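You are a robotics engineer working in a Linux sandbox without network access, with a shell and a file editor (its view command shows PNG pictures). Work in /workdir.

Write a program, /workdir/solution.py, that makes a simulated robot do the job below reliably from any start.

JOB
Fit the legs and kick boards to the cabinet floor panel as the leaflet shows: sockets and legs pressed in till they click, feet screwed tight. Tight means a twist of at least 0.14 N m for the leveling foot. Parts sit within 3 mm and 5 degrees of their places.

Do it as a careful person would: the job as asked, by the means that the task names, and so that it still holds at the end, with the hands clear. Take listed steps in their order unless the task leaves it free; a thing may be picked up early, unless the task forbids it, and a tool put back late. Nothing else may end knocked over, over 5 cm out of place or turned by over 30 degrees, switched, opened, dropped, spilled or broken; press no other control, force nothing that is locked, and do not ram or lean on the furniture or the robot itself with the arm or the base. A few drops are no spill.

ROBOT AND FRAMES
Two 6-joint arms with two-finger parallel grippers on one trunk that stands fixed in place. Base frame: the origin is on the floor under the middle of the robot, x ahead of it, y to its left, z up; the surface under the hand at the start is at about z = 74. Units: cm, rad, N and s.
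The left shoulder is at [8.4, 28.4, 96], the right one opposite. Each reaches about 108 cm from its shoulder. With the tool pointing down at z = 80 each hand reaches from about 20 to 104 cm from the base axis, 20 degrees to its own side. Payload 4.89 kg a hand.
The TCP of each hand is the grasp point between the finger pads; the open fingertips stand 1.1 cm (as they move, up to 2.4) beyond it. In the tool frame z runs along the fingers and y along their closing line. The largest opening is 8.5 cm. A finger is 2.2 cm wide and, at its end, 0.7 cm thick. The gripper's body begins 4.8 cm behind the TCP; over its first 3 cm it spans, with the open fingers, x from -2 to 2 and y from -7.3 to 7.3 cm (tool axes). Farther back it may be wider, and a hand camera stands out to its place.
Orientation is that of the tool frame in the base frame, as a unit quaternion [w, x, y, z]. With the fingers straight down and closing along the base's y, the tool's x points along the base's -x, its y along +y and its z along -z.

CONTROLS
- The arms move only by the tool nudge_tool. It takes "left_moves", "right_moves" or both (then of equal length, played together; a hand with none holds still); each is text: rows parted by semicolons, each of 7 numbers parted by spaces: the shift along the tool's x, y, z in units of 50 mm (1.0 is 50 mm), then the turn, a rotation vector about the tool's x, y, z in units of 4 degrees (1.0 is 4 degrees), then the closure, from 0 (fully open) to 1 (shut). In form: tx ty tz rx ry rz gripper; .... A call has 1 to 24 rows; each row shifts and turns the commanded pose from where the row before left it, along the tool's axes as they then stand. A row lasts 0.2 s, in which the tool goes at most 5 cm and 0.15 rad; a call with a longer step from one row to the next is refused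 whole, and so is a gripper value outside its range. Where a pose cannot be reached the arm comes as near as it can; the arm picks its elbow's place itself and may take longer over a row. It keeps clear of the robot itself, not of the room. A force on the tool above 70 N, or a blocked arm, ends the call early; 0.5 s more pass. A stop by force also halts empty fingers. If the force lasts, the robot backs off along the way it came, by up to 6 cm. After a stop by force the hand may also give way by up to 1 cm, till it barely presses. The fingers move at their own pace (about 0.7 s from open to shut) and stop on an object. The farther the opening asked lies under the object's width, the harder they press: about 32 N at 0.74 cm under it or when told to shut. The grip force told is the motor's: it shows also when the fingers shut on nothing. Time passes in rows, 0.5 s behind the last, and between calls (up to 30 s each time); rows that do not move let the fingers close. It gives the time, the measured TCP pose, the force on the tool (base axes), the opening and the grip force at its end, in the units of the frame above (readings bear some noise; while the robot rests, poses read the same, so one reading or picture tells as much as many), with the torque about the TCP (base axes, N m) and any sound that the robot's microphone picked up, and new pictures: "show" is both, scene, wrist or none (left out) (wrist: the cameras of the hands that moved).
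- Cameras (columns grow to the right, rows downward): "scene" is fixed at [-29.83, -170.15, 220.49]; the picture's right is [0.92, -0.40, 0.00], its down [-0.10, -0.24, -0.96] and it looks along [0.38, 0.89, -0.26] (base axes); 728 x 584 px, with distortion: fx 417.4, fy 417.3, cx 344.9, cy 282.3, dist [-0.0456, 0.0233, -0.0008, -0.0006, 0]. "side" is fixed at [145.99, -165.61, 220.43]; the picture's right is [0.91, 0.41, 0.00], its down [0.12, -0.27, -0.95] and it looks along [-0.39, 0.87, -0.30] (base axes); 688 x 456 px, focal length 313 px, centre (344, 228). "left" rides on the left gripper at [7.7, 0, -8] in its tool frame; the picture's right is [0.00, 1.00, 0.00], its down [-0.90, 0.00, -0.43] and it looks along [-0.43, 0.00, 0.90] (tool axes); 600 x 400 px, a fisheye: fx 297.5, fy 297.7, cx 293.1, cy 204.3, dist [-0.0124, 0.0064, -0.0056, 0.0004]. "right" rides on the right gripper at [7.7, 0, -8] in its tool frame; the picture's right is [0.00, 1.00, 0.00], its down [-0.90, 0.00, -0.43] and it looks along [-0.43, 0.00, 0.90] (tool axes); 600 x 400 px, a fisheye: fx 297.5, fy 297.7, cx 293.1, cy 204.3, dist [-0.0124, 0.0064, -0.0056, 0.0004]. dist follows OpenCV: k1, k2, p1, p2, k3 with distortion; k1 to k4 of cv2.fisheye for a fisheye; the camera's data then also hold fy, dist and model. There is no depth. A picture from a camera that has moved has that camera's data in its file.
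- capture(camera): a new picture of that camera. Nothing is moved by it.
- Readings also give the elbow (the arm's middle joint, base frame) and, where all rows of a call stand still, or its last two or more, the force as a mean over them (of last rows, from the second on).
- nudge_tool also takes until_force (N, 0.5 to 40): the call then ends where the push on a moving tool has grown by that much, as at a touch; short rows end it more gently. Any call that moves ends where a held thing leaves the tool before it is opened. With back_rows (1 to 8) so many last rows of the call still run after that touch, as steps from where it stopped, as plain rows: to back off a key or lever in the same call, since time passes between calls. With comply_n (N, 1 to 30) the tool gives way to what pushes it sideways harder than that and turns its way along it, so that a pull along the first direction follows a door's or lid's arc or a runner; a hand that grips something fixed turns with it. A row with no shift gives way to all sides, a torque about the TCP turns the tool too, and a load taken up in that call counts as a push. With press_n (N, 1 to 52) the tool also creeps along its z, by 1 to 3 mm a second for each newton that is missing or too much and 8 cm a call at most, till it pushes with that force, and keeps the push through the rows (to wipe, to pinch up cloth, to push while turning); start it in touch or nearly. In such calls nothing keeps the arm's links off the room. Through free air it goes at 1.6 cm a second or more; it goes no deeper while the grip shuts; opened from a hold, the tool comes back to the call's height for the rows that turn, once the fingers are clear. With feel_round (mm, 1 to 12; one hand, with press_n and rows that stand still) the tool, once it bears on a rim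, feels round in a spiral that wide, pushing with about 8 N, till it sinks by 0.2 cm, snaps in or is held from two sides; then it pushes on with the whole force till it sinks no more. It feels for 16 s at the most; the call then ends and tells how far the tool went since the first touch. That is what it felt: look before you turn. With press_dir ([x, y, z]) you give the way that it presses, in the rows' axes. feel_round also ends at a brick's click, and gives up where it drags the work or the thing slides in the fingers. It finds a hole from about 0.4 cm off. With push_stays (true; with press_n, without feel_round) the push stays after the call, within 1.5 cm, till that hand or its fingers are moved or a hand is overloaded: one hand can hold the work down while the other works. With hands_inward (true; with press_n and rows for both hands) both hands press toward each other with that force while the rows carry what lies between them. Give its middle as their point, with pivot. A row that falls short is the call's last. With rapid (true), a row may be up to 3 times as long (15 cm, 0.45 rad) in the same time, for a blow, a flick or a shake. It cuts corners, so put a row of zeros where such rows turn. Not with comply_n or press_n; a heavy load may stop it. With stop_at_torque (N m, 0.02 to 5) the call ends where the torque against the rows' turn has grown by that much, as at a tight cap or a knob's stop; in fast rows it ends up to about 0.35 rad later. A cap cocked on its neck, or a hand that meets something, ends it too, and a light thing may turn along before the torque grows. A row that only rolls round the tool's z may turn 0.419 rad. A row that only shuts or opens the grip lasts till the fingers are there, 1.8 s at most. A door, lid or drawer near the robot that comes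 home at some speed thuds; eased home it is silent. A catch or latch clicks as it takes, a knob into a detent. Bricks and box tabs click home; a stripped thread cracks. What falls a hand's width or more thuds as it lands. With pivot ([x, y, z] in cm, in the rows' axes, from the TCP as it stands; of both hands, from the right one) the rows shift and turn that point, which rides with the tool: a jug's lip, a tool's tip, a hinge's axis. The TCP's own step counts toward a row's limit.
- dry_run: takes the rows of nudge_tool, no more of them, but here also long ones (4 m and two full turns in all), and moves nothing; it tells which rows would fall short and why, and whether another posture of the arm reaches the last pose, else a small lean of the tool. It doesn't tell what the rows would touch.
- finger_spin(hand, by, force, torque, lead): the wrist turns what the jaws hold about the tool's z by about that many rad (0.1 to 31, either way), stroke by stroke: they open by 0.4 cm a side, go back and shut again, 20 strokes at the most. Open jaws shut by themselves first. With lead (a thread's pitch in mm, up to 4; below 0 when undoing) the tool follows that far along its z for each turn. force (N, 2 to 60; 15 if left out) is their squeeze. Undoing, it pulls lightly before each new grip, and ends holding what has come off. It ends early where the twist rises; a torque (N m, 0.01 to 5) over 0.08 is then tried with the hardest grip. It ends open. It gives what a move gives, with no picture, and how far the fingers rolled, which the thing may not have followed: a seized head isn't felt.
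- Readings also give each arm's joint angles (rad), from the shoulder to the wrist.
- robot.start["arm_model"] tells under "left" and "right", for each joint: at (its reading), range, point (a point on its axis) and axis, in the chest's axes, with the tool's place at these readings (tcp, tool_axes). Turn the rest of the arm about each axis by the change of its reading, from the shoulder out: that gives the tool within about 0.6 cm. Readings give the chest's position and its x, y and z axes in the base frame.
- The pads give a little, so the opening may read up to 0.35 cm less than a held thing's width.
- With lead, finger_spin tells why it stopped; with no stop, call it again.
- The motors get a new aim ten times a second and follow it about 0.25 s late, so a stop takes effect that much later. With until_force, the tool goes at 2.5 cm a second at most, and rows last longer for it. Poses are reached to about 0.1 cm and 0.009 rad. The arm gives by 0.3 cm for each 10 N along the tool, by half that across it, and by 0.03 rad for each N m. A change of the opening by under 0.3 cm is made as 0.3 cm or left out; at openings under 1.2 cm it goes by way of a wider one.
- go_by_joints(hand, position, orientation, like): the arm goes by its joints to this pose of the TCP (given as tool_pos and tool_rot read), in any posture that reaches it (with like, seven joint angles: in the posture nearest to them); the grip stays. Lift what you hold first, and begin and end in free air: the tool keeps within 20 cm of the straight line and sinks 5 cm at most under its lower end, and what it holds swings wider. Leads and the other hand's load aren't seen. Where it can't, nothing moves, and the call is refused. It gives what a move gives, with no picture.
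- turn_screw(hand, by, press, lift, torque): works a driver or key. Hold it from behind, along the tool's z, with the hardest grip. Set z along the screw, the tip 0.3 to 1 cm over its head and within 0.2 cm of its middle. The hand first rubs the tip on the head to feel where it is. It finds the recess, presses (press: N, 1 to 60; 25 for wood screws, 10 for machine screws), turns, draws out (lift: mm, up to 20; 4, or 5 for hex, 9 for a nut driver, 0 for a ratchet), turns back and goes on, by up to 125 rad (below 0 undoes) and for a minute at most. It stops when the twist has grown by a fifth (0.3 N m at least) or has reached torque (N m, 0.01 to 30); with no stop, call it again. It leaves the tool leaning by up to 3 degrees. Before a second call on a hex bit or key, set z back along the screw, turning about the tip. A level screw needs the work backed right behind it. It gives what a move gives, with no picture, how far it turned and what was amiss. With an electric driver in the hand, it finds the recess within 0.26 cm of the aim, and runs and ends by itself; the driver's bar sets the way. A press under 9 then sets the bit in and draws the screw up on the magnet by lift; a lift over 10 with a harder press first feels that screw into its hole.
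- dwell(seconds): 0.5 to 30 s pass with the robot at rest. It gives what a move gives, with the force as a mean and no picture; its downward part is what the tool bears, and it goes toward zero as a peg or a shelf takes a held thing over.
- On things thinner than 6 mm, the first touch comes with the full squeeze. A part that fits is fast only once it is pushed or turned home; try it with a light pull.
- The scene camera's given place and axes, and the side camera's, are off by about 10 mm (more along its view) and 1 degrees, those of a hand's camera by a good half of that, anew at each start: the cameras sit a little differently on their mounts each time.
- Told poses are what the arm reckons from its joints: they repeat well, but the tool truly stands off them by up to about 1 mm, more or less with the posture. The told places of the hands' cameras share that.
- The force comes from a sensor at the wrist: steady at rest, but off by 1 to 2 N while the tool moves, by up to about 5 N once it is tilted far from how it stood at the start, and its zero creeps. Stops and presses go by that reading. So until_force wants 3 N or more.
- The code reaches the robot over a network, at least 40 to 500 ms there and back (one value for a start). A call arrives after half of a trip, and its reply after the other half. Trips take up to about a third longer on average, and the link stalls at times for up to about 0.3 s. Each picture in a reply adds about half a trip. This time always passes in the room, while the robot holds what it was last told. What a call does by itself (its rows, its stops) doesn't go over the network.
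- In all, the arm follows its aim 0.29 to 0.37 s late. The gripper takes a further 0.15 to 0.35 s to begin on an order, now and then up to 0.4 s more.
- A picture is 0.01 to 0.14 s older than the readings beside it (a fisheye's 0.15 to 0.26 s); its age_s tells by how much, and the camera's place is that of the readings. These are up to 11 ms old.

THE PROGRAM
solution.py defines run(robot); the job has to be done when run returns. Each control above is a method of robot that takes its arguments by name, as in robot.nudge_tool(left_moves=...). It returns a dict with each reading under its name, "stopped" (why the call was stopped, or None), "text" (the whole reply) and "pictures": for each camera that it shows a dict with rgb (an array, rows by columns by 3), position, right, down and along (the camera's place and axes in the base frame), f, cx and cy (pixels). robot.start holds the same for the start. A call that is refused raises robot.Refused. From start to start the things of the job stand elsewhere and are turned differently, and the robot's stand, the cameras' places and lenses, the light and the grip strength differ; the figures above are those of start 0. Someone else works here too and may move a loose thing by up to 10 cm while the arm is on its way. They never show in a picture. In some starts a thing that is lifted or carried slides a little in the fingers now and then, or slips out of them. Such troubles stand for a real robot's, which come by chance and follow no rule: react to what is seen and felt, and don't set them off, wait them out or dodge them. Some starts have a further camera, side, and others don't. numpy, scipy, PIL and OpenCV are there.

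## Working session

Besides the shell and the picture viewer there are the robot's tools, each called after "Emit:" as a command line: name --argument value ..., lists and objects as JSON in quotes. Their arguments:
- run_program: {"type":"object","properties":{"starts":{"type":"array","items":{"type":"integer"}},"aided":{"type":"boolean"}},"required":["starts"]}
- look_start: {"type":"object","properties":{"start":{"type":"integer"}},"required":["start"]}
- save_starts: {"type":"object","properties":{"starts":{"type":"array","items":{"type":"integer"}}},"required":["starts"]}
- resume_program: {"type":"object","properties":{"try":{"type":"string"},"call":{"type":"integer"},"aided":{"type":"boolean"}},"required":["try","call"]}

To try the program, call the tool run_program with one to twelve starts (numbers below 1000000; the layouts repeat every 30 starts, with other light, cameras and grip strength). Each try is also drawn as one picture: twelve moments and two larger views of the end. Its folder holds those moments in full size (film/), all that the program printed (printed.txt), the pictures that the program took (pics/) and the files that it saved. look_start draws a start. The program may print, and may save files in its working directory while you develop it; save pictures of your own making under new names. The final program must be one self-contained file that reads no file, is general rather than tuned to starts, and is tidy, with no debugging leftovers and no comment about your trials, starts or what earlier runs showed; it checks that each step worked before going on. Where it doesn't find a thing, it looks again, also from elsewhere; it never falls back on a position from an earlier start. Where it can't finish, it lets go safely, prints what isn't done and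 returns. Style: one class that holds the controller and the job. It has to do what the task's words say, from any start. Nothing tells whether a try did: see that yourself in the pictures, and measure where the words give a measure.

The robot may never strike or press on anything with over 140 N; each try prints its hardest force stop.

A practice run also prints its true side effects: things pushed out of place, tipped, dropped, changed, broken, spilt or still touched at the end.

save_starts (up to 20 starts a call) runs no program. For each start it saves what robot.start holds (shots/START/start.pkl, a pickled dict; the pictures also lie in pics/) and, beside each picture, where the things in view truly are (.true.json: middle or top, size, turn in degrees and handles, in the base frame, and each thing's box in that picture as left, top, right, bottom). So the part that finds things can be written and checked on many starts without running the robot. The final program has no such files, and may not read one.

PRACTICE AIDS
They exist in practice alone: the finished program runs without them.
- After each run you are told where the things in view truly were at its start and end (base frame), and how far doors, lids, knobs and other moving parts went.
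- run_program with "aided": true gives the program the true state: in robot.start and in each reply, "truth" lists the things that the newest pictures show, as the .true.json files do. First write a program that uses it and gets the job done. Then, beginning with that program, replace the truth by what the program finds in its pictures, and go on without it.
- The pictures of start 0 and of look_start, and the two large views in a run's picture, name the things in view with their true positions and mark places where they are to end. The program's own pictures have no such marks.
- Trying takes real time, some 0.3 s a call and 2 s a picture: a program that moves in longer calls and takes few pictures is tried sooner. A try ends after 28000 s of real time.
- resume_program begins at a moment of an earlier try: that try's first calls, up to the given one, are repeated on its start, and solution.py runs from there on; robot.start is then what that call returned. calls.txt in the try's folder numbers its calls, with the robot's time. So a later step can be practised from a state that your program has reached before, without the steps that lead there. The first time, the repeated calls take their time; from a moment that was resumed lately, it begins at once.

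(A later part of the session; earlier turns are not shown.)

```bash
cd /workdir && sed -n 330,680p dev/job/g_job.py
```

```text
    def sight_part(self, spot, views):
        """Measures a part at its place; tells its height above the seat, or None if it is not there."""
        shape, others = spot.shape, self.solids(spot)
        goal = self.panel.pose @ spot.pose
        poses = [refine(shape, raised(goal, height), views, [0.15, 0.15, 0.4, 1.5, 1.5, 1], others)
                 for height in np.arange(0, spot.entry, 0.6)]
        score, pose = max(((agreement(shape, pose, views, others), pose) for pose in poses), key=lambda fit: fit[0])
        spot.part = inverse(self.panel.pose) @ pose if score > 0.4 else None
        return (pose - goal)[2, 3] if score > 0.4 else None

    # Taking and leaving parts

    def best_plan(self, things, target, limit=25.0):
        best = None
        for margin in (2.0, 1.0):
            for hand, thing in product((self.hand, OTHER_HAND[self.hand]), things):
                extra = (hand != self.hand) * 0.6 + (2 - margin)
                now = self.tool() if hand == self.hand else PARKED[hand]
                plan = plan_transfer(hand, now, thing, target, self.scene(hand, thing), margin, limit - extra)
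                if plan:
                    best, limit = plan, plan.cost + extra
            if limit < 5:
                break
        return best

    def choose(self, spot):
        """The best way to bring a loose part to the spot, or else to a better position for that."""
        shape, goal = spot.shape, raised(self.panel.pose @ spot.pose, spot.release)
        things = sorted((thing for thing in self.loose if thing.shape is shape), key=lambda thing: lean(thing.pose[:3, 2]))
        direct = self.best_plan(things, Record(poses=goal[None], costs=np.zeros(1), final=True,
                                               rise=spot.entry - spot.release + 2.5))
        if direct and direct.cost < 9:
            return direct
        poses = resting_places(shape, self.fixtures(), self.scene(self.hand))
        if not len(poses):
            return direct
        onward = np.min([(least_costs(hand, shape, poses) + least_costs(hand, shape, goal[None])
                          + shape.grips.unhandy).min(1) for hand in SIDE], 0)
        target = Record(poses=poses, costs=np.minimum(onward, 12) + 4, final=False, rise=LIFT)
        return self.best_plan(things, target, direct.cost if direct else 35.0) or direct

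    def take(self, plan):
        """Grips a part after a last look. Tells whether it did; if not, the plan is out of date."""
        thing, shape = plan.thing, plan.thing.shape
        self.use(plan.hand)
        self.travel(plan.pick @ shift(0, 0, -STAND_OFF), plan.opening)
        views, others = [self.look()], self.solids(thing)
        pose = hunt(shape, thing.pose, views, [0.4, 0.4, 0.08, 1.5, 1.5, 4], others)
        if agreement(shape, pose, views, others) < 0.42:
            raise RuntimeError(f"the {shape.name} is not where it was")
        grip, (distance, degrees) = inverse(thing.pose) @ plan.pick, apart(thing.pose, pose)
        thing.pose = pose
        if shape is LEG and not thing.inspected and bore_evidence(thing, views, others) < 0:
            thing.pose = unspun(LEG, pose @ DOWN)
            return False
        if distance > 0.6 or degrees > 8:
            return False
        tool = pose @ grip
        self.glide(tool @ shift(0, 0, 1 - STAND_OFF))
        if self.feel(tool) > 0.3:
            raise RuntimeError(f"the fingers met something beside the {shape.name}")
        self.forget(thing)
        self.held = Record(shape=shape, pose=inverse(self.tool()) @ pose, width=plan.width, opening=plan.opening,
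                           origin=pose, entered=False)
        self.follow([self.aim], 1)
        if self.reading("finger_gap") > plan.width + 0.5:
            self.set_opening(plan.opening)
            raise RuntimeError(f"the {shape.name} is gripped askew")
        return True

    def let_go(self):
        self.aim = self.tool()
        self.set_opening(self.held.opening if self.held else self.opening)
        self.glide(self.tool() @ shift(0, 0, -STAND_OFF), 1.0)

    def put_down(self, goal):
        """Sets the held part down in a resting pose."""
        held = self.held
        self.travel(raised(goal, 3) @ inverse(held.pose))
        self.sight_held(self.look())
        self.glide(raised(goal, 1.5) @ inverse(held.pose))
        self.feel(raised(goal, -0.3) @ inverse(held.pose), 0.15, 3.0)
        self.loose.append(Record(shape=held.shape, pose=goal, score=1.0, inspected=lean(goal[:3, 2]) < 5))
        self.let_go()

    def put_aside(self):
        """Sets the held part down at the handiest free place, or else where it came from."""
        held = self.held
        self.glide(raised(self.tool(), 2))
        goals = resting_places(held.shape, self.fixtures(), self.scene(self.hand))
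        goals = (goals[:, None] @ held.shape.twins).reshape(-1, 4, 4)
        tools = goals @ inverse(held.pose)
        costs = (handling_costs(self.hand, tools, held.width, held.opening, LIFT, self.scene(self.hand))
                 + roll_costs(self.hand, self.tool()[None], tools)[0])
        self.put_down(goals[costs.argmin()] if np.isfinite(costs).any() else held.origin)

    def fetch(self, spot):
        """Ends with a part for the spot in the hand; gives the pose in which it is to go there."""
        for _ in range(12):
            if not any(thing.shape is spot.shape for thing in self.loose):
                raise RuntimeError(f"no {spot.shape.name} is found")
            plan = self.choose(spot)
            if plan is None:
                raise RuntimeError(f"no {spot.shape.name} can be gripped where it lies")
            if not plan.thing.inspected and (lean(plan.thing.pose[:3, 2]) > 40 or spot.shape is CONNECTOR):
                self.use(plan.hand)
                self.inspect(plan.thing)
            elif self.take(plan):
                self.glide(raised(self.tool(), LIFT), 0.6)
                if plan.final:
                    return raised(plan.goal, -spot.release)
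                self.put_down(plan.goal)
        raise RuntimeError(f"the {spot.shape.name} cannot be taken")

    # Fitting parts

    def aim_by_sight(self, spot, goal):
        """Holds the part beside its place and looks at both; gives the pose that it has to reach."""
        held = self.held
        tool = goal @ inverse(held.pose)
        away = -goal[:3, 1] if spot.shape.size > 6 else -unit(tool[:3, 0] * (1, 1, 0))
        poses = np.array([moved(tool, aside * away + (spot.entry + height) * Z)
                          for aside in (4.5, 3, -4.5, 0) for height in (2.5, 4.5)])
        free = (leeway(self.hand, poses, *self.bulk()) > [1, 1, 0.03]).all(-1)
        self.travel(poses[free.argmax() if free.any() else -2])
        view, before = self.look(), self.panel.pose
        if not self.sight_held(view):
            raise RuntimeError(f"the {held.shape.name} lies badly in the fingers")
        if not self.sight_panel([view]):
            raise RuntimeError("the panel is not where it was")
        goal = self.panel.pose @ inverse(before) @ goal
        if spot.shape is CONNECTOR:
            goal = moved(goal, self.boards_offset(view, goal))
        return nearest_twin(spot.shape, goal, self.tool() @ held.pose)

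    def boards_offset(self, view, corner):
        """How far the boards' ends, which have some play, lie from the corner given."""
        offset = np.zeros(3)
        for spot in self.spots:
            if spot.shape.size > 6:
                pose = refine(spot.shape, self.panel.pose @ spot.pose, [view], [0.1, 0.1, 0.02, 0.3, 0.05, 0.4],
                              self.solids(spot) + self.held_solids(), (3, 2, 1.5, 1.2))
                offset -= pose[:3, 1] * place(inverse(pose), corner[None, :3, 3] + 4 * Z)[0, 1]
        return offset

    def height_above(self, goal):
        return (self.tool() @ self.held.pose - goal)[2, 3]

    def line_up(self, goal):
        """Brings the held part's lower end to where it is in goal; tells whether it was there already.

        The part's tilt is left alone: turning the wrist to and fro would stir up its backlash.
        """
        shape, pose = self.held.shape, self.tool() @ self.held.pose
        wanted = goal[:3, 3] + Z * (shape.points[:, 2].min() if shape.size < 6 else 0)
        tip = place(pose @ inverse(goal), wanted[None])[0]
        yaw = 0.0 if shape.round else np.degrees(difference(pose, goal)[5])
        if np.linalg.norm((wanted - tip) * (1, 1, 0.3)) < 0.035 and abs(yaw) < 0.12:
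            return True
        self.glide(frame(wanted) @ turn(Z, yaw) @ frame(-tip) @ self.tool(), 1.0)
        return False

    def enter(self, spot, goal):
        """Tries gently to lower the held part past the rim of its place; tells whether it went."""
        if self.height_above(goal) > spot.entry + 1.8:
            self.glide(raised(goal, spot.entry + 1.8) @ inverse(self.held.pose))
            self.line_up(raised(goal, spot.entry + 1.0))
        for _ in range(4):
            if self.line_up(raised(goal, spot.entry + 0.4)):
                break
        for _ in range(2):
            torque = self.reading("wrist_torque")
            self.sink(self.height_above(goal) - spot.entry + 0.55, spot.probe, 0.08)
            if self.height_above(goal) < spot.entry - 0.35:
                return True
        self.glide(raised(self.tool(), spot.entry + 1.0 - self.height_above(goal)))
        return False

    def insert(self, spot, goal):
        """Leads the held part into its place till it touches; gives the pose of its seat."""
        self.sounds = ""
        for number, offset in enumerate(OFFSETS):
            if number < 2 or number % 4 == 2:
                goal = self.aim_by_sight(spot, goal)
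            if self.enter(spot, moved(goal, offset)):
                spot.part, self.held.entered = spot.pose, True
                return moved(goal, offset)
        raise RuntimeError(f"the {spot.shape.name} does not enter its place")

    def press(self, forces, floor):
        """Bears down ever harder till there is a click, or the tool has sunk to the floor's height."""
        for force in forces:
            if "snap" in self.sounds or self.tool()[2, 3] < floor:
                break
            self.sink(self.tool()[2, 3] - floor, force)
        return "snap" in self.sounds

    def push_home(self, spot):
        """Pushes a part that stands in its place right down with the fingertips."""
        shape = spot.shape
        gap = 3.0 if shape is SOCKET else 0.0
        middle = shape.rings[:, 0].mean() if shape.size > 6 else 0
        top = self.panel.pose @ spot.pose @ shift(middle, 0, shape.points[:, 2].max())
        tilts = np.arange(-40.0, 41, 10)[:, None]
        tools = (top @ LEG.twins @ turn(Y, tilts) @ DOWN
                 @ shift(np.sign(tilts) * (0.1 if gap else 1.0), 0, -fingertip(gap))).reshape(-1, 4, 4)
        height = spot.part[2, 3] - spot.pose[2, 3] + 2
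        costs = handling_costs(self.hand, raised(tools, 0.4), gap, gap, height, self.scene(self.hand, spot))
        if not np.isfinite(costs).any():
            raise RuntimeError(f"the fingertips do not reach the {shape.name}")
        tool = tools[(costs + roll_costs(self.hand, self.tool()[None], tools)[0]).argmin()]
        self.travel(raised(tool, height + 1))
        self.set_opening(gap)
        self.sounds = ""
        self.feel(raised(tool, -0.3), 0.3, 8.0)
        clicked = self.press((25, 35, 45) if shape.round else (12, 20), tool[2, 3] - 0.3)
        self.glide(raised(self.tool(), 5))
        return clicked

    def stroke(self, spot, seat, sign):
        """The poses of a turn about the foot's axis, as far as the arm can go: 1 tightens."""
        angles = np.arange(1, 43) * 7.5
        poses = frame(seat[:3, 3]) @ turn(Z, -sign * angles) @ frame(-seat[:3, 3]) @ self.tool()
        if self.held:
            poses = raised(poses, -sign * PITCH * angles / 360)
        free = (leeway(self.hand, poses, *self.bulk(spot)[:2]) > [0.1, 0.1, 0.04]).all(-1)
        return poses[:np.argmin([*free, False])]

    def twist(self, seat):
        """The torque with which the hand turns the foot about its axis, without the sensor's zero."""
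        lever = (self.tool() - seat)[:3, 3] / 100
        return self.reading("wrist_torque")[2] + np.cross(lever, self.reading("contact_force"))[2]

    def screw_in(self, spot, seat):
        """Turns the held foot in, stroke by stroke, till it is tight."""
        held, height = self.held, self.height_above(seat)
        for _ in range(40):
            self.aim, start, zero = self.tool(), self.tool(), self.twist(seat)
            poses = [pressing(pose, 4) for pose in self.stroke(spot, seat, 1)]
            if poses and not self.follow(poses, stop_at_torque=0.14):
                for _ in range(8):
                    onward = self.stroke(spot, seat, 1)
                    if self.twist(seat) - zero > TIGHT + 0.06 or not len(onward):
                        break
                    self.follow([pressing(onward[0], 4)])
            height += (self.tool() - start)[2, 3]
            loaded, tool = self.twist(seat), self.tool()
            self.set_opening(held.width + 1.2)
            if loaded - self.twist(seat) > TIGHT:
                self.let_go()
                return height < 0.35
            self.glide(tool)
            self.follow([self.aim, *self.stroke(spot, seat, -1)])
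            self.held = held
            self.follow([self.aim], 1)
        self.let_go()
        return False

    def secure(self, spot, seat):
        """Brings a part that has entered its place right home; tells whether that was felt or heard."""
        shape = spot.shape
        if shape is FOOT:
            self.sink(0.6, 4)
            return self.screw_in(spot, seat)
        if shape.round:
            home = self.press((28, 36, 44), self.tool()[2, 3] - self.height_above(seat) - 0.3)
        else:
            for step in (0.25, 0.1, 0.1):
                if self.height_above(seat) > spot.release + 0.05:
                    self.sink(self.height_above(seat) - spot.release - (step > 0.2) * 0.6, 5, step)
            home = self.height_above(seat) < 0.2
        self.let_go()
        return home

    def mend(self, spot):
        """Looks at a part whose state is not known, and pushes or screws it home if it is there."""
        target = (self.panel.pose @ spot.pose)[:3, 3] + 2 * Z
        views = self.look_at(target, 17 + spot.shape.size, 180, 35, 90)
        self.sight_panel(views)
        if self.sight_part(spot, views) is None:
            raise RuntimeError(f"the {spot.shape.name} is not at its place")
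        seat = self.panel.pose @ spot.pose
        if spot.shape is FOOT:
            foot = Record(shape=FOOT, pose=self.panel.pose @ spot.part, inspected=True)
            part, spot.part = spot.part, None
            plan = self.best_plan([foot], Record(poses=seat[None], costs=np.zeros(1), final=True, rise=2))
            taken = plan and self.take(plan)
            spot.part = part
            return taken and self.screw_in(spot, seat)
        clicked = self.push_home(spot)
        height = self.sight_part(spot, self.look_at(target, 17 + spot.shape.size, 180, 35, 90))
        return height is not None and (clicked or height < 0.2)

    def fit(self, spot):
        spot.tries += 1
        home = False
        if spot.part is None:
            if spot.tries > 1:
                self.look_again(spot.shape, (0, 35, -35)[(spot.tries + 1) % 3])
            home = self.secure(spot, self.insert(spot, self.fetch(spot)))
        if not (home or self.mend(spot)):
            raise RuntimeError(f"the {spot.shape.name} is not home")
        spot.part, spot.done = spot.pose, True

    # The whole job

    def next_spot(self):
        """The open place of the earliest unfinished step that lies farthest from its hand's arm."""
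        def distance(spot):
            return np.linalg.norm((self.panel.pose @ spot.pose)[:3, 3] - PAN_AXIS * (1, SIDE[supplier(spot.shape)], 1))

        for step in self.steps:
            if not all(spot.done for spot in step):
                return max((spot for spot in step if not spot.done), key=distance)
        return None

    def free_the_hand(self):
        """After trouble: leaves what is held in a safe place and draws the hand back."""
        if self.held and not self.held.entered:
            self.put_aside()
        elif self.held or self.tool()[2, 3] < 88:
            self.let_go()

    def work(self, troubles):
        if troubles:
            self.free_the_hand()
        if not self.surveyed:
            self.find_things((0, 35, -35)[troubles % 3])
        while spot := self.next_spot():
            self.fit(spot)
        self.park()

    def do_job(self):
        for troubles in range(PATIENCE):
            try:
                return self.work(troubles)
            except (RuntimeError, self.robot.Refused) as trouble:
                print(f"Trouble: {trouble}.")
        for tidy_up in (self.free_the_hand, self.park):
            with suppress(RuntimeError, self.robot.Refused):
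                tidy_up()
        print("Not done:", ", ".join(spot.shape.name for spot in self.spots if not spot.done) or "parking the hand")


def run(robot):
    Assembler(robot).do_job()
```

```bash
cd /workdir && cat dev/job/a_geometry.py dev/job/b_solids.py dev/job/c_parts.py
```

```text
"""Fits sockets, legs, kick boards, corner connector and feet to a cabinet floor panel.

The hand cameras are calibrated on the panel's holes. Every part is then found by matching the
edges of a small solid model in several pictures. Grasps and paths are chosen with the arms'
kinematics and the same solids, and each step is checked by sight, sound or feel.
Lengths are in cm, poses are 4 x 4 matrices in the robot's base frame.
"""
from contextlib import suppress
from itertools import product
from types import SimpleNamespace as Record

import cv2
import numpy as np
from scipy.optimize import least_squares
from scipy.spatial.transform import Rotation

X, Y, Z = np.eye(3)
SIDE = {"left": 1, "right": -1}


# ---------------------------------------------------------------------------------- poses

def unit(v):
    return v / (np.linalg.norm(v, axis=-1, keepdims=True) + 1e-12)


def frame(position=(0, 0, 0), rotation=np.eye(3)):
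    """A pose, or a stack of poses, from positions and rotation matrices."""
    position, rotation = np.asarray(position, float), np.asarray(rotation, float)
    pose = np.zeros(np.broadcast_shapes(position.shape[:-1], rotation.shape[:-2]) + (4, 4))
    pose[..., :3, :3], pose[..., :3, 3], pose[..., 3, 3] = rotation, position, 1
    return pose


def shift(x, y, z):
    return frame(np.stack(np.broadcast_arrays(x, y, z), -1))


def turn(axis, degrees):
    vectors = np.radians(degrees)[..., None] * np.asarray(axis, float)
    matrices = Rotation.from_rotvec(vectors.reshape(-1, 3)).as_matrix()
    return frame(rotation=matrices.reshape(vectors.shape + (3,)))


def inverse(pose):
    back = np.swapaxes(pose[..., :3, :3], -1, -2)
    return frame(-(back @ pose[..., :3, 3:])[..., 0], back)


def place(pose, points):
    """Points given in a pose's axes, in the outer axes."""
    return points @ np.swapaxes(pose[..., :3, :3], -1, -2) + pose[..., None, :3, 3]


def moved(pose, offset):
    """The pose shifted along the outer axes."""
    return frame(pose[..., :3, 3] + offset, pose[..., :3, :3])


def varied(pose, change):
    """The pose shifted by change[:3] and turned about its origin by change[3:] (outer axes)."""
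    spin = Rotation.from_rotvec(change[..., 3:].reshape(-1, 3)).as_matrix()
    spin = spin.reshape(change.shape[:-1] + (3, 3))
    return frame(pose[..., :3, 3] + change[..., :3], spin @ pose[..., :3, :3])


def difference(start, end):
    """The change that varied() needs to bring start to end."""
    spin = Rotation.from_matrix(end[:3, :3] @ start[:3, :3].T).as_rotvec()
    return np.r_[end[:3, 3] - start[:3, 3], spin]


def apart(a, b):
    """Distance in cm and angle in degrees between two poses."""
    change = difference(a, b)
    return np.linalg.norm(change[:3]), np.degrees(np.linalg.norm(change[3:]))


def between(start, end, step, angle=7.5):
    """Poses along the straight way from start (left out) to end."""
    length, degrees = apart(start, end)
    count = int(max(1, np.ceil(length / step), np.ceil(degrees / angle)))
    return varied(start, np.arange(1, count + 1)[:, None] / count * difference(start, end))


def raised(pose, height):
    return moved(pose, np.multiply.outer(height, Z))


def heading(vector):
    return np.degrees(np.arctan2(vector[..., 1], vector[..., 0]))


def lean(vector):
    """Degrees between a unit vector and straight up."""
    return np.degrees(np.arccos(np.clip(vector[..., 2], -1, 1)))


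DOWN = turn(Y, 180.0)


# ----------------------------------------------------------------------------------- arms

PAN_AXIS = np.array([6.0, 42.0, 96.0])
UPPER_ARM, FOREARM, WRIST_ASIDE, WRIST_LINK, HAND_LENGTH = 42.5, 39.2, 13.4, 10.0, 24.2


def solve_arm(hand, tool):
    """Wrist angles (elbow up), the joints' least slack in rad, and centres of balls on the arm."""
    mirror = np.array([1, SIDE[hand], 1])
    x, z = tool[..., :3, 0] * mirror, tool[..., :3, 2] * mirror
    wrist = tool[..., :3, 3] * mirror - PAN_AXIS - HAND_LENGTH * z
    radius = np.maximum(np.hypot(wrist[..., 0], wrist[..., 1]), 20)
    pan = np.arctan2(wrist[..., 1], wrist[..., 0]) + np.arcsin(WRIST_ASIDE / radius)
    out = np.stack([np.cos(pan), np.sin(pan), 0 * pan], -1)
    aside = np.cross(Z, out)
    link = unit(np.cross(z, aside))
    knuckle = wrist - WRIST_LINK * link
    ahead, height = (knuckle * out).sum(-1), knuckle[..., 2]
    bend = (ahead ** 2 + height ** 2 - UPPER_ARM ** 2 - FOREARM ** 2) / (2 * UPPER_ARM * FOREARM)
    elbow = np.arccos(np.clip(bend, -1, 1))
    lift = np.arctan2(ahead, height) - np.arctan2(FOREARM * np.sin(elbow),
                                                  UPPER_ARM + FOREARM * np.cos(elbow))
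    pitch = np.pi / 2 - np.arctan2((link * out).sum(-1), link[..., 2])
    pitch = (pitch + np.pi) % (2 * np.pi) - np.pi
    swing = np.arccos(np.clip(-(z * aside).sum(-1), -1, 1))
    roll = np.arctan2((x * np.cross(z, link)).sum(-1), -(x * link).sum(-1))
    slack = np.min([elbow - 0.24, 2.45 - elbow, 1.15 - np.abs(swing - np.pi / 2),
                    2.95 - np.abs(roll), pitch + 1.1, 1.65 - pitch, radius / 30 - 1], 0)
    forearm_end = knuckle + 12.7 * aside
    along = np.sin(lift + elbow)[..., None] * out + np.cos(lift + elbow)[..., None] * Z
    balls = np.stack([wrist + 3 * z, wrist - 2 * z, wrist - 5 * link, knuckle, knuckle - 2 * link,
                      knuckle + 6 * aside, forearm_end, forearm_end - 8 * along,
                      forearm_end - 16 * along], -2)
    return Record(angles=np.stack([pan, pitch, swing, roll], -1), slack=slack,
                  balls=(balls + PAN_AXIS) * mirror)


def wrist_rotation(hand, angles):
    """The tool's rotation for the pan, pitch, swing and roll that solve_arm gives."""
    pan, pitch, swing, roll = np.degrees(np.moveaxis(angles, -1, 0))
    pose = turn(Z, pan) @ turn(Y, -pitch) @ turn(X, swing - 90) @ turn(Z, roll) @ DOWN
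    mirror = np.diag([1.0, SIDE[hand], 1.0])
    return mirror @ pose[..., :3, :3] @ mirror


def fingertip(gap):
    """How far the fingertips stand beyond the TCP at this opening."""
    return 2.4 - 1.3 * (gap / 8.5) ** 2.5


def hand_balls(gap):
    """Balls (x, y, z, radius in the tool's axes) that cover the hand at this opening."""
    y, tip = gap / 2, fingertip(gap)
    hinge = np.array([np.interp(gap, [0, 4.2, 8.5], values)
                      for values in ([5.6, 6.2, 6.3], [-6.2, -7.4, -8.7])])
    half = [(x, y + 0.35, tip - z, 0.35) for x in (-0.78, 0, 0.78) for z in (0.33, 1, 1.8, 2.6, 3.4)]
    half += [(x, y + 0.95, tip - z, 0.45) for x in (-0.6, 0.6) for z in (1.15, 2.1, 3.1, 4.1)]
    for x in (-0.75, 0.75):
        half += [(x, *(np.array([y + 2.3, tip - 5.0]) * (1 - t) + hinge * t), 0.9)
                 for t in (0, 0.33, 0.66, 1)]
        half += [(x * 1.6, y + 0.8, tip - 5.1, 0.8), (x * 1.6, y / 2 + 1.2, -5.0, 0.8)]
        half += [(x, 1.2, -6.1, 1.35), (x, 2.8, -8.0, 1.4)]
    whole = [(0, 0, z, 3.9) for z in (-11.8, -14.5, -17.5)]
    whole += [(8.1, 0, -9.9, 2.1), (5.3, 0, -11.5, 1.3), (-4.3, 0, -9.3, 1.9), (-4.3, 0, -11, 1.9)]
    return np.array(half + [(x, -y, z, r) for x, y, z, r in half] + whole)


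# --------------------------------------------------------------------------------- solids

def box(x, y, z):
    low, high = np.array([x, y, z], float).T
    return Record(pose=frame((low + high) / 2), half=(high - low) / 2, round=False, bore=0)


def rod(radius, z, bore=0, at=(0, 0)):
    return Record(pose=shift(*at, np.mean(z)), half=np.array([radius, radius, np.ptp(z) / 2]),
                  round=True, bore=bore)


def posed(solids, pose):
    return [Record(**{**vars(solid), "pose": pose @ solid.pose}) for solid in solids]


def local(solid, points):
    return (points - solid.pose[:3, 3]) @ solid.pose[:3, :3]


def clearance(solids, points):
    """Signed distance from each point to the nearest solid."""
    nearest = np.full(points.shape[:-1], 99.0)
    for solid in solids:
        p = local(solid, points)
        over = np.abs(p) - solid.half
        if solid.round:
            radius = np.hypot(p[..., 0], p[..., 1])
            side = np.maximum(radius - solid.half[0], (solid.bore or -99) - radius)
            over = np.stack([side, over[..., 2]], -1)
        distance = np.linalg.norm(np.maximum(over, 0), axis=-1) + np.minimum(over.max(-1), 0)
        nearest = np.minimum(nearest, distance)
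    return nearest


def hidden(solids, points, eyes, shrink=0.03):
    """Whether a solid lies between each point and the eye."""
    blocked = np.zeros(np.broadcast_shapes(points.shape, eyes.shape)[:-1], bool)
    for solid in solids:
        p = local(solid, points)
        ray = local(solid, eyes) - p + 1e-9
        half = solid.half - shrink
        if half.min() <= 0:
            continue
        middle, width = -p / ray, np.abs(half / ray)
        enter, leave = np.maximum((middle - width).max(-1), 0), np.minimum((middle + width).min(-1), 1)
        if solid.round:
            speed = (ray[..., :2] ** 2).sum(-1)
            middle = -(p[..., :2] * ray[..., :2]).sum(-1) / speed
            miss = (p[..., :2] ** 2).sum(-1) - middle ** 2 * speed
            outer, inner = (np.sqrt(np.maximum(radius ** 2 - miss, 0) / speed)
                            for radius in (half[0], solid.bore and solid.bore + shrink))
            enter, leave = np.maximum(enter, middle - outer), np.minimum(leave, middle + outer)
            leave = np.where((enter >= middle - inner) & (leave <= middle + inner), -1, leave)
        blocked |= enter < leave
    return blocked


def edge_samples(solids, step):
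    """Points on convex edges and on round walls: place, direction, and the wall's normal."""
    rows = []
    for solid in solids:
        def spread(axis):
            count = int(np.ceil(2 * solid.half[axis] ** 0.6 / step))
            return ((np.arange(count) + 0.5) / count * 2 - 1) * solid.half[axis]

        found = []
        if solid.round:
            for radius in filter(None, (solid.half[0], solid.bore)):
                for out in turn(Z, np.linspace(0, 360, max(12, int(6.3 * radius / step)), False))[:, :3, 0]:
                    found += [(radius * out + z * Z, np.cross(Z, out), 0 * Z)
                              for z in (-solid.half[2], solid.half[2])]
            for out in turn(Z, np.arange(0, 360, 7.5))[:, :3, 0]:
                found += [(solid.half[0] * out + z * Z, Z, out) for z in spread(2)]
        else:
            for axis, a, b in product(range(3), (-1, 1), (-1, 1)):
                along = np.eye(3)[axis]
                corner = np.roll([0, a, b], axis) * solid.half
                found += [(corner + t * along, along, 0 * Z) for t in spread(axis)]
        found = np.array(found) @ solid.pose[:3, :3].T
        found[:, 0] += solid.pose[:3, 3]
        rows.append(found)
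    points, along, normal = np.random.default_rng(0).permutation(np.concatenate(rows)).swapaxes(0, 1)
    first = unit(np.cross(along, [0.31, 0.57, 0.76]))
    angles = np.linspace(0.1, 0.1 + 2 * np.pi, 16, False)[:, None, None]
    ring = points + 0.008 * (np.cos(angles) * first + np.sin(angles) * np.cross(along, first))
    filled = (clearance(solids, ring) < 0).mean(0)
    keep = filled < np.where(normal.any(-1), 0.6, 0.35)
    return points[keep], along[keep], normal[keep]


def in_sight(shape, eyes):
    """Which of a shape's edge samples show from each eye (given in the shape's axes)."""
    facing = (unit(eyes[:, None] - shape.points) * shape.normal).sum(-1)
    seen = np.abs(facing) < 0.066
    eye, sample = np.nonzero(seen)
    seen[eye, sample] = ~hidden(shape.solids, shape.points[sample], eyes[eye])
    return seen


def thinned(points, cell):
    """Indices of the first point in each cell."""
    return np.sort(np.unique(np.floor(points / cell), axis=0, return_index=True)[1])


# ---------------------------------------------------------------------------------- parts

TABLE = 74.0

# Ranges of log colour relative to the panel's wood: green, red less green, blue less green.
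WOOD = ((-0.9, -0.04, -0.35), (0.4, 0.22, 0.08))
BLUE = ((-1.3, -1.2, 0.5), (0.0, -0.35, 1.3))
GREEN = ((-1.9, -0.35, -0.55), (0.3, -0.11, 0.3))
BLACK = ((-5.0, -0.3, -0.2), (-1.75, 0.3, 0.6))
GREY = ((-1.5, -0.1, 0.02), (0.1, 0.08, 0.36))
METAL = ((-1.9, -0.15, -0.25), (0.5, 0.2, 0.45))
PAPER = ((-0.4, -0.14, 0.1), (0.5, 0.02, 0.42))

CELLS = np.array(list(product(range(-5, 6), repeat=3)), float)


def make_shape(name, solids, paint, spots, rests, step=0.3, marks=(), **more):
    """A solid model with its edges, its colour at some inner spots, and the ways it can rest.

    A rest is a turn, with which it lies on its lowest point, or a pose above the ground.
    The first two rests are those in which it may be put down.
    """
    shape = Record(name=name, solids=solids, paints=[(paint, np.array(spots, float)), *marks], **more)
    shape.points, shape.along, shape.normal = edge_samples(solids, step)
    shape.size = np.linalg.norm(shape.points, axis=1).max()
    shape.body = shape.points[np.hypot(*shape.points.T[:2]) > 1]
    shape.round = all(solid.round for solid in solids)
    shape.twins = turn(Z, np.arange(0, 360, 15.0) if shape.round else np.zeros(1))
    shape.rests = [rest if rest[2, 3] else moved(rest, -place(rest, shape.points)[:, 2].min() * Z)
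                   for rest in rests]
    shell = np.flatnonzero(np.abs(np.linalg.norm(CELLS, axis=1) - 5) < 0.9)
    shape.sights = np.zeros((len(CELLS), 64), int)
    for cell, seen in zip(shell, in_sight(shape, 30 * unit(CELLS[shell]))):
        apparent = np.cross(shape.points[seen], unit(CELLS[cell]))
        shape.sights[cell] = np.resize(np.flatnonzero(seen)[thinned(apparent, 0.5)], 64)
    return shape


def tipped(*degrees):
    return [turn(Y, float(angle)) for angle in degrees]


def board_shape(name, length, ring_places, ring_heights, tipping):
    solids = [box((-length / 2, length / 2), (-0.6, 0.6), (-4.08, 4.08))]
    for x in ring_places:
        solids += [rod(2.05, ring_heights, 1.66, (x, 3.8)), box((x - 1.1, x + 1.1), (0.6, 2), ring_heights)]
    rings = np.array([(x, 3.8, ring_heights[0]) for x in ring_places])
    return make_shape(name, solids, GREEN, [(x, 0, z) for x in (0, -10, 10) for z in (0, 3)],
                      [turn(X, angle) for angle in (0.0, tipping, 90.0)], rings=rings)


HOLES = np.array([(-8.5, -9.5, 0.9), (-8.5, 9.5, 0.9), (8.5, -9.5, 0.9), (8.5, 9.5, 0.9)])
PANEL = make_shape(
    "panel", [box((-14, 14), (-15, 15), (-0.9, 0.9)), box((-9.67, -7.33), (-4.97, 4.97), (0.9, 0.92))]
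    + [rod(0.7, (0.9, 0.92), at=hole[:2]) for hole in HOLES],
    WOOD, [(x, y, 0.9) for x in (0, -12, 12) for y in (-6, 13, -13)], tipped(0), 0.25,
    marks=[(BLUE, np.array([(-8.5, y, 0.9) for y in (-3.8, 0, 3.8)]))])
TRAY = make_shape("tray", [box((-14.5, 14.5), (-12.5, 12.5), (-1.2, 1.2))], WOOD,
                  [(x, y, 1.2) for x in (5, -5, 13.5, -13.5) for y in (4.2, -4.2)], tipped(0), 0.3)
RACK = make_shape(
    "rack", [box((-15.5, 15.5), (-13, 13), (-0.6, 0.6))]
    + [box((x - 1.2, x + 1.2), (y - 0.4, y + 0.4), (0.6, 3.1))
       for x in (-3.5, 3.5) for y in (-1.1, -3.3, -9.9, -12.1)],
    WOOD, [(x, y, 0.6) for x in (0, -14, 14) for y in (3, 11.5, -7)], tipped(0), 0.3)
LEAFLET = make_shape("leaflet", [box((-12, 30), (-21, 21), (-0.2, 0))], PAPER,
                     [(x, y, 0) for x in (0, -10.5, 8) for y in (5, -19, 19)], tipped(-62), 0.3)
SOCKET = make_shape(
    "socket", [rod(2.7, (-0.7, -0.4)), rod(2.05, (-0.4, 1.78), 1.65), rod(0.62, (-1.9, -0.7))],
    BLACK, [(0, 0, 0.3), (1.3, 0, 0.3), (-1.3, 0, 0.3), (0, 1.3, 0.3), (0, -1.3, 0.3)],
    [*tipped(31, 106, 180), shift(0, 0, 0.7)], 0.25)
LEG = make_shape("leg", [rod(1.58, (-4.22, 2)), rod(1.58, (2, 4.22), 0.9)],
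                 GREY, [(0, 0, 0), (0, 0, 2), (0, 0, -2.5)], tipped(0, 90, 180))
FOOT = make_shape(
    "foot", [rod(2.41, (0.4, 1.65)), rod(2.25, (1.65, 1.85)), rod(0.75, (-1.9, 0.4))],
    BLACK, [(0, 0, 1), (1.5, 0, 1), (-1.5, 0, 1), (0, 1.5, 1), (0, -1.5, 1)],
    [*tipped(54, 90, 0, 180), shift(0, 0, 0.1)], 0.25)
FRONT_BOARD = board_shape("front board", 26.85, (-8.165, 10.835), (-1.15, -0.23), -30.0)
SIDE_BOARD = board_shape("side board", 24.85, (-9.86, 7.14), (0.76, 1.65), -43.0)
CONNECTOR = make_shape(
    "connector", [box((-0.95, 0.95), (-0.95, 0.95), (-4.08, 4.08))]
    + [box(*sides[::order], (-4.08, 4.08)) for order in (1, -1)
       for sides in (((0.95, 2.15), (0.66, 0.95)), ((0.95, 2.15), (-0.95, -0.66)))],
    METAL, [(0, 0, 0), (0, 0, 2.8), (0, 0, -2.8)],
    tipped(0) + [turn(Y, tilt) @ turn(Z, roll) for tilt, roll in
                 [(90.0, 0.0), (90.0, 180.0), (90.0, -45.0), *product([52.0], [0.0, 90.0, 180.0, 270.0])]])
CONNECTOR.twins = turn(unit(X + Y), np.array([0.0, 180.0]))
```

```bash
cd /workdir && cat dev/job/d_vision.py dev/job/e_search.py
```

```text
# ------------------------------------------------------------------------------- pictures

BINS = 8
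LEVEL, CANNY = 40, 22


def project(view, points):
    """Pixels of points in a fisheye view."""
    q = ((points - view.camera[:3, 3]) @ view.camera[:3, :3]).astype(np.float32)
    radius = np.sqrt(q[..., 0] ** 2 + q[..., 1] ** 2) + 1e-6
    angle = np.minimum(np.arctan2(radius, q[..., 2]), 1.5)
    square, k = angle * angle, view.lens
    scale = angle * (1 + square * (k[0] + square * (k[1] + square * (k[2] + square * k[3])))) / radius
    return q[..., :2] * scale[..., None] * view.focal + view.centre


def pixel_index(view, pixels):
    """Flat indices of pixels; those outside land on the picture's border."""
    rows, columns = view.usable.shape
    return (np.clip(pixels[..., 1] + 0.5, 0, rows - 1).astype(np.int32) * columns
            + np.clip(pixels[..., 0] + 0.5, 0, columns - 1).astype(np.int32))


def make_view(picture, tool, gap, correction, wood):
    """A hand camera's picture with its usable area and the distances to edges, by direction."""
    axes = np.column_stack([picture[name] for name in ("right", "down", "along")])
    told = frame(picture["position"], Rotation.from_matrix(axes).as_matrix())
    view = Record(shot=(picture, tool, gap), told=told, camera=told @ correction,
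                  lens=np.float32(picture["dist"]), focal=np.float32([picture["f"], picture["fy"]]),
                  centre=np.float32([picture["cx"], picture["cy"]]),
                  image=cv2.GaussianBlur(np.float32(picture["rgb"]), (0, 0), 0.7))
    rows, columns = view.image.shape[:2]
    usable = np.zeros((rows, columns), np.uint8)
    cv2.circle(usable, (int(picture["cx"]), int(picture["cy"])), int(1.06 * picture["f"]), 1, -1)
    balls = hand_balls(gap)
    centres = place(tool, balls[:, :3])
    ranges = np.linalg.norm(centres - view.camera[:3, 3], axis=1)
    for pixel, radius, distance in zip(project(view, centres), balls[:, 3], ranges):
        if radius < 1.5 < distance / 3:
            cv2.circle(usable, tuple(map(int, pixel)), int((radius + 0.2) * picture["f"] / distance), 0, -1)
    usable[:3], usable[-3:], usable[:, :3], usable[:, -3:] = 0, 0, 0, 0
    view.usable = usable > 0
    tone = np.log((view.image + 4) / np.float32(wood + 4)).reshape(-1, 3)
    view.tone = np.c_[tone[:, 1], tone[:, 0] - tone[:, 1], tone[:, 2] - tone[:, 1]]
    view.level = cv2.GaussianBlur(view.image.max(2), (0, 0), 3) + LEVEL
    smooth = cv2.GaussianBlur(view.image, (0, 0), 0.8)
    dx, dy = (cv2.Sobel(smooth, -1, *order) / view.level[..., None] * 125 for order in ((1, 0), (0, 1)))
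    strongest = (dx * dx + dy * dy).argmax(2)[..., None]
    dx, dy = (np.take_along_axis(d, strongest, 2)[..., 0] for d in (dx, dy))
    edges = cv2.Canny(dx.astype(np.int16), dy.astype(np.int16), CANNY, 2 * CANNY, L2gradient=True) > 0
    direction = np.arctan2(dx, -dy) / np.pi * BINS
    view.edges = np.stack([
        cv2.distanceTransform(np.uint8(~(edges & (np.abs((direction - i + BINS / 2) % BINS - BINS / 2) < 0.9))),
                              cv2.DIST_L2, 3) for i in range(BINS)]).reshape(BINS, -1)
    return view


def edge_distance(view, points, along):
    """Pixels from each model point to the nearest edge that runs the same way; and if it shows."""
    pixels = project(view, points)
    step = project(view, points + 0.1 * along) - pixels
    direction = np.rint(np.arctan2(step[..., 1], step[..., 0]) * (BINS / np.pi)).astype(np.int32) % BINS
    index = pixel_index(view, pixels)
    return view.edges[direction, index], view.usable.flat[index]


def outline(view, shape, pose, others=()):
    """Edge samples of a posed shape that a view shows, their directions, and the share in view."""
    eye = view.camera[:3, 3]
    seen = in_sight(shape, place(inverse(pose), eye[None]))[0]
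    points, along = place(pose, shape.points[seen]), shape.along[seen] @ pose[:3, :3].T
    pixels = project(view, points)
    apart_enough = thinned(pixels, max(3, 110 / np.linalg.norm(pose[:3, 3] - eye)))
    points, along, pixels = points[apart_enough], along[apart_enough], pixels[apart_enough]
    keep = view.usable.flat[pixel_index(view, pixels)] & (np.abs((unit(points - eye) * along).sum(-1)) < 0.97)
    keep[keep] = ~hidden(others, points[keep], eye, shrink=0.1)
    return points[keep], along[keep], keep.mean() if keep.any() else 0


def match_edges(view, points, along, reach):
    """For each model point, the edge found across it within reach: pixel, normal and weight."""
    pixels = project(view, points)
    tangent = unit(project(view, points + 0.1 * along) - pixels)
    normal = tangent[:, ::-1] * np.float32([-1, 1])
    offsets = np.arange(-2 * reach - 2, 2 * reach + 2.1, 0.5, dtype=np.float32)
    lines = pixels[:, None] + offsets[:, None] * normal[:, None]
    profile = sum(cv2.remap(view.image, np.float32(lines + side * tangent[:, None]), None, cv2.INTER_LINEAR)
                  for side in (-1.2, 0, 1.2)) / 3
    slope = np.linalg.norm(profile[:, 4:] - profile[:, :-4], axis=2)
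    slope /= view.level.flat[pixel_index(view, pixels)][:, None]
    before, here, after = slope[:, :-2], slope[:, 1:-1], slope[:, 2:]
    offsets = offsets[3:-3]
    merit = (here >= before) * (here > after) * np.minimum(here, 0.5) * np.exp(-0.5 * (offsets / reach) ** 2)
    best = np.arange(len(points)), merit.argmax(1)
    between_samples = 0.25 * (before - after)[best] / ((before + after - 2 * here)[best] - 1e-6)
    found = pixels + (offsets[best[1]] + np.clip(between_samples, -0.25, 0.25))[:, None] * normal
    weight = np.clip((here[best] - 0.05) / 0.15, 0, 1) * (merit[best] > 0)
    return found, normal, weight * view.usable.flat[pixel_index(view, found)]


def refine(shape, pose, views, spread, others=(), reaches=(4, 3, 2, 1.5, 1.2, 1.2), axes=np.eye(3)):
    """Least-squares fit of a pose to the edges in views.

    spread gives how far the pose may be off along and about the three axes (cm, degrees).
    """
    start, basis = pose, np.kron(np.eye(2), axes)
    prior = basis @ np.diag(np.r_[spread[:3], np.radians(spread[3:])] ** -2.0) @ basis.T
    for reach in reaches:
        system, target = prior.copy(), prior @ difference(pose, start)
        for view in views:
            points, along, _ = outline(view, shape, pose, others)
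            if len(points) < 6:
                continue
            found, normal, weight = match_edges(view, points, along, reach)
            pixels = project(view, points)
            miss = ((found - pixels) * normal).sum(1)
            slopes = np.stack([((project(view, points + 0.02 * axis) - pixels) * normal).sum(1) / 0.02
                               for axis in np.eye(3)], 1)
            jacobian = np.c_[slopes, np.cross(points - pose[:3, 3], slopes)]
            weight = weight / (1 + (miss / (0.6 * reach)) ** 2) ** 2 * min(1, 60 / len(points))
            system += jacobian.T * weight @ jacobian
            target += jacobian.T @ (weight * miss)
        pose = varied(pose, np.linalg.solve(system, target))
    return pose


def hunt(shape, pose, views, spread, others=(), axes=np.eye(3)):
    """Like refine, but first tries many poses within the spread, in case the thing has shifted."""
    outlines = [(view, *outline(view, shape, pose, others)[:2]) for view in views]
    outlines = [(view, place(inverse(pose), points[:120]), along[:120] @ pose[:3, :3])
                for view, points, along in outlines if len(points) > 5]

    def rate(poses, slack):
        scores = np.zeros(len(poses))
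        for view, points, along in outlines:
            miss, usable = edge_distance(view, place(poses, points), along @ poses[:, :3, :3].swapaxes(1, 2))
            scores += (usable / (1 + (miss / slack) ** 2)).sum(1)
        return scores

    random, poses = np.random.default_rng(0), pose[None]
    for scale, slack in ((1, 4), (0.35, 2.5), (0.12, 1.5)):
        changes = random.normal(size=(len(poses), 600 // len(poses), 6)) * scale
        changes = changes * np.r_[spread[:3], np.radians(spread[3:])] @ np.kron(np.eye(2), axes).T
        tried = varied(poses[:, None], changes).reshape(-1, 4, 4)
        poses = tried[np.argsort(-rate(tried, slack))[:10]]
    near = refine(shape, pose, views, spread, others, axes=axes)
    far = refine(shape, poses[0], views, spread, others, (2, 1.5, 1.2, 1.2), axes)
    scores = rate(np.array([near, far]), 1.5)
    return far if scores[1] > 1.08 * scores[0] else near


def find_hole(view, point):
    """The pixel of the dark round hole near a point of the panel's top, or None."""
    cell, half = 0.04, 3.0
    across = np.arange(-half, half, cell)
    grid = point + np.stack([*np.meshgrid(across, across), np.zeros((len(across),) * 2)], -1)
    patch = cv2.remap(view.image[..., 0], np.float32(project(view, grid)), None, cv2.INTER_LINEAR)
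    _, _, stats, centres = cv2.connectedComponentsWithStats(np.uint8(patch < 0.55 * np.median(patch)))
    holes = [centre for (_, _, width, height, area), centre in zip(stats[1:], centres[1:])
             if 0.8 < area * cell ** 2 < 2.5 and abs(width - height) < 8 and area > 0.7 * width * height]
    if len(holes) != 1 or np.linalg.norm(view.camera[:3, 3] - point) > 48:
        return None
    pixel = project(view, point + [*(holes[0] * cell - half), 0])
    return pixel if view.usable.flat[pixel_index(view, pixel)] else None


def calibrate(views, panel):
    """A camera's offset on its mount and the panel's pose, from the holes; None if they are too few."""
    sightings = [(view, number, find_hole(view, point))
                 for view in views for number, point in enumerate(place(panel, HOLES))]
    sightings = [sighting for sighting in sightings if sighting[2] is not None]
    if len(sightings) < 8:
        return None

    def poses(change):
        return varied(np.eye(4), change[:6]), varied(panel, np.r_[change[6:9], 0, 0, change[9]])

    def misses(change):
        correction, pose = poses(change)
        holes = place(pose, HOLES)
        pixels = [project(Record(**{**vars(view), "camera": view.told @ correction}), holes[number]) - pixel
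                  for view, number, pixel in sightings]
        return np.r_[np.concatenate(pixels), (pose[2, 3] - PANEL.rests[0][2, 3] - TABLE) / 0.1]

    def slopes(change):
        return np.stack([misses(change + step) - misses(change - step) for step in np.eye(10) / 2000], 1) * 1000

    fit = least_squares(misses, np.zeros(10), slopes, loss="soft_l1", f_scale=0.5)
    return poses(fit.x) if np.percentile(np.abs(fit.fun), 85) < 0.5 else None


def wood_colour(views, panel):
    points = place(panel, PANEL.paints[0][1])
    indices = [pixel_index(view, project(view, points)) for view in views]
    return np.median(np.concatenate([view.image.reshape(-1, 3)[index[view.usable.flat[index]]]
                                     for view, index in zip(views, indices)]), 0)


# --------------------------------------------------------------------------------- search

def view_weight(view, shape, centres, others):
    """How much a view counts for things at these places: less from afar, little if covered."""
    eye = view.camera[:3, 3]
    distance = np.linalg.norm(centres - eye, axis=-1)
    weight = np.clip(1.6 - distance / (35 + shape.size), 0, 1)
    if shape.size < 6:
        weight = weight * (distance < 50) * ~hidden(others, centres + Z * 0.5, eye, shrink=0.1)
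    return weight, distance


def colour_fit(shape, poses, views, weights, spots=None):
    """How well each pose's colours agree with the views, from 0 to 1."""
    fit = 1
    for (low, high), points in shape.paints[:spots]:
        points, total, count = place(poses, points[:spots]), 0, 0.15
        for view, (weight, _) in zip(views, weights):
            index = pixel_index(view, project(view, points))
            tone = view.tone[index]
            excess = (tone - np.clip(tone, np.float32(low), np.float32(high))) / np.float32([0.3, 0.04, 0.1])
            usable = view.usable.flat[index]
            total = total + weight * (usable * np.exp(-(excess ** 2).sum(-1))).mean(-1)
            count = count + weight * usable.mean(-1)
        fit = fit * total / count
    return fit


def edge_fit(shape, poses, views, weights, count, slack):
    """The share of each pose's outline that lies within about slack (cm) of an edge."""
    total, seen = np.zeros(len(poses)), np.full(len(poses), 0.3)
    for view, (weight, distance) in zip(views, weights):
        for chunk in np.array_split(np.flatnonzero(weight), 1 + len(poses) * count // 60000):
            some = poses[chunk]
            eyes = ((view.camera[:3, 3] - some[:, :3, 3])[:, None] @ some[:, :3, :3])[:, 0]
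            samples = shape.sights[(np.rint(5 * unit(eyes)).astype(int) + 5) @ (121, 11, 1), :count]
            miss, usable = edge_distance(view, place(some, shape.points[samples]),
                                         shape.along[samples] @ some[:, :3, :3].swapaxes(1, 2))
            tolerance = np.maximum(1.5, slack * view.focal[0] / distance[chunk])[:, None]
            total[chunk] += weight[chunk] * (usable / (1 + (miss / tolerance) ** 2) ** 2).mean(1)
            seen[chunk] += weight[chunk] * usable.mean(1)
    return total / seen


def outline_fit(shape, pose, views, others=()):
    """The share of a pose's visible outline that lies on edges in the views."""
    total, seen = 0, 0.1
    for view in views:
        points, along, share = outline(view, shape, pose, others)
        if len(points) > 5:
            share *= view_weight(view, shape, pose[None, :3, 3], others)[0][0]
            total += share * (1 / (1 + (edge_distance(view, points, along)[0] / 2) ** 2) ** 2).mean()
            seen += share
    return total / seen


def agreement(shape, pose, views, others=()):
    """How well a pose agrees with the views in outline and colour, from 0 to 1."""
    weights = [view_weight(view, shape, pose[None, :3, 3], others) for view in views]
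    return outline_fit(shape, pose, views, others) * min(1, 0.3 + colour_fit(shape, pose[None], views, weights)[0])


def ground(fixtures, points):
    """The height of the table, or of the flat thing on it, under each point."""
    height = np.full(points.shape[:-1], TABLE)
    for thing in fixtures:
        slab = posed(thing.shape.solids[:1], thing.pose)[0]
        inside = (np.abs(local(slab, points)) < slab.half)[..., :2].all(-1)
        height[inside] = TABLE + 2 * slab.half[2]
    return height


def unspun(shape, pose):
    """A round thing's pose, turned about its own axis till its y axis is level."""
    if not shape.round:
        return pose
    return frame(pose[:3, 3]) @ turn(Z, heading(pose[:3, 2])) @ turn(Y, lean(pose[:3, 2]))


def settle(shape, pose, views, fixtures, others):
    """Fits a pose to the views; where it is nearly at rest on the ground, fits it so."""
    pose = unspun(shape, refine(shape, pose, views, [0.5, 0.5, 0.4, 6, 6, 8], others, (3, 2, 1.5, 1.5)))
    floor = ground(fixtures, pose[None, :3, 3])[0]
    for rest in shape.rests:
        level = np.cross(pose[:3, :3] @ rest[2, :3], Z)
        rise = floor + rest[2, 3] - pose[2, 3]
        if pose[2, :3] @ rest[2, :3] > 0.95 and abs(rise) < 0.7:
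            resting = refine(shape, varied(pose, np.r_[0, 0, rise, level]), views,
                             [0.5, 0.5, 0.04, 0.2, 0.2, 8], others, (2, 1.5, 1.2))
            if agreement(shape, resting, views, others) > 0.94 * agreement(shape, pose, views, others):
                return unspun(shape, resting)
    return pose


def best_spread(poses, scores, count, cell, each):
    """The best poses, with no more than so many in any cell of the table."""
    order = np.argsort(-scores)[:40 * count]
    taken, chosen = {}, []
    for index, key in zip(order, map(tuple, np.floor(poses[order, :2, 3] / cell))):
        taken[key] = taken.get(key, 0) + 1
        if taken[key] <= each and scores[index] > 0:
            chosen.append(index)
    return poses[chosen[:count]]


def search(shape, views, area, fixtures=(), others=(), wanted=1):
    """Likely poses of a shape within an area (low and high corner), best first, with scores."""
    def rate(poses, count, slack):
        weights = [view_weight(view, shape, poses[:, :3, 3], others) for view in views]
        sunk = -clearance(others, place(poses, shape.body[:24])).min(1)
        return (edge_fit(shape, poses, views, weights, count, slack) * np.clip(1.3 + slack - sunk, 0, 1)
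                * np.minimum(1, 0.3 + colour_fit(shape, poses, views, weights)))

    step = np.clip(shape.size / 5, 0.7, 1.4)
    places = np.mgrid[area[0][0]:area[1][0]:step, area[0][1]:area[1][1]:step, 0:1].reshape(3, -1).T
    places[:, 2] = ground(fixtures, places)
    pool = []
    for rest in shape.rests:
        upright = shape.round and abs(rest[2, 2]) > 0.99
        turned = turn(Z, np.linspace(0, 360, 1 if upright else int(5 * shape.size / step), False)) @ rest
        centres = places + rest[2, 3] * Z
        weights = [view_weight(view, shape, centres, others) for view in views]
        likely = ((colour_fit(shape, frame(centres, rest[:3, :3]), views, weights, 1) > 0.3)
                  & (clearance(others, centres + 0.7 * Z) > 0.3))
        poses = moved(turned[None], places[likely, None]).reshape(-1, 4, 4)
        weights = [[np.repeat(value[likely], len(turned)) for value in pair] for pair in weights]
        scores = edge_fit(shape, poses, views, weights, 14, 0.9 * step)
        if shape.size > 6:
            scores *= colour_fit(shape, poses, views, weights)
        poses = poses[np.argsort(-scores)[:2500]]
        pool.append(best_spread(poses, rate(poses, 48, 0.7 * step), 25 + 10 * wanted, 3, 5))
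    poses, random = np.concatenate(pool), np.random.default_rng(0)
    free = 1 if fixtures else 0
    for scale in (0.5, 0.35, 0.25, 0.15, 0.1):
        changes = (random.normal(size=(len(poses), 20, 6)) * scale * step
                   * [1, 1, 0.7 * free, free / shape.size, free / shape.size, 1.3 / shape.size])
        changes[:, 0] = 0
        tried = varied(poses[:, None], changes)
        scores = rate(tried.reshape(-1, 4, 4), 48, 1.2 * scale * step).reshape(-1, 20)
        poses = best_spread(tried[np.arange(len(poses)), scores.argmax(1)], scores.max(1),
                            max(6 + 5 * wanted, int(0.6 * len(poses))), 3, 8)
    found = []
    for pose in best_spread(poses, rate(poses, 64, 0.1), 3 + 4 * wanted, 3, 3):
        pose = settle(shape, pose, views, fixtures, others)
        found.append(Record(shape=shape, pose=pose, score=agreement(shape, pose, views, others)))
    return sorted(found, key=lambda thing: -thing.score)


def solids_of(things):
    return [solid for thing in things for solid in posed(thing.shape.solids, thing.pose)]


def distinct(found, counts, least):
    """The best finds that do not stand in each other, up to so many of each shape."""
    kept = []
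    for thing in sorted(found, key=lambda thing: -thing.score):
        room = clearance(solids_of(kept), place(thing.pose, thing.shape.points[:200]))
        if (thing.score > least and (room < 0.05).mean() < 0.15
                and sum(other.shape is thing.shape for other in kept) < counts[thing.shape.name]):
            kept.append(thing)
    return kept


def bore_evidence(leg, views, others):
    """Above zero if the views show the dark bore at the pose's top end, below if at its bottom."""
    rim = 1.25 * turn(Z, np.arange(0, 360, 45.0))[:, :3, 0]
    evidence = 0
    for view, end in product(views, (1, -1)):
        points = place(leg.pose, np.r_[0.2 * rim, rim] + end * 4.25 * Z)
        eye, index = view.camera[:3, 3], pixel_index(view, project(view, points))
        facing = end * unit(eye - points[0]) @ leg.pose[:3, 2]
        if facing > 0.3 and view.usable.flat[index].all() and hidden(others, points, eye, 0.1).sum() < 3:
            shade = np.median(view.tone[index[8:], 0]) - np.median(view.tone[index[:8], 0])
            sharpness = facing * 25 / np.linalg.norm(eye - points[0])
            evidence += end * sharpness ** 2 * np.clip((shade - 0.3) / 0.3, -1, 1)
    return evidence
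```

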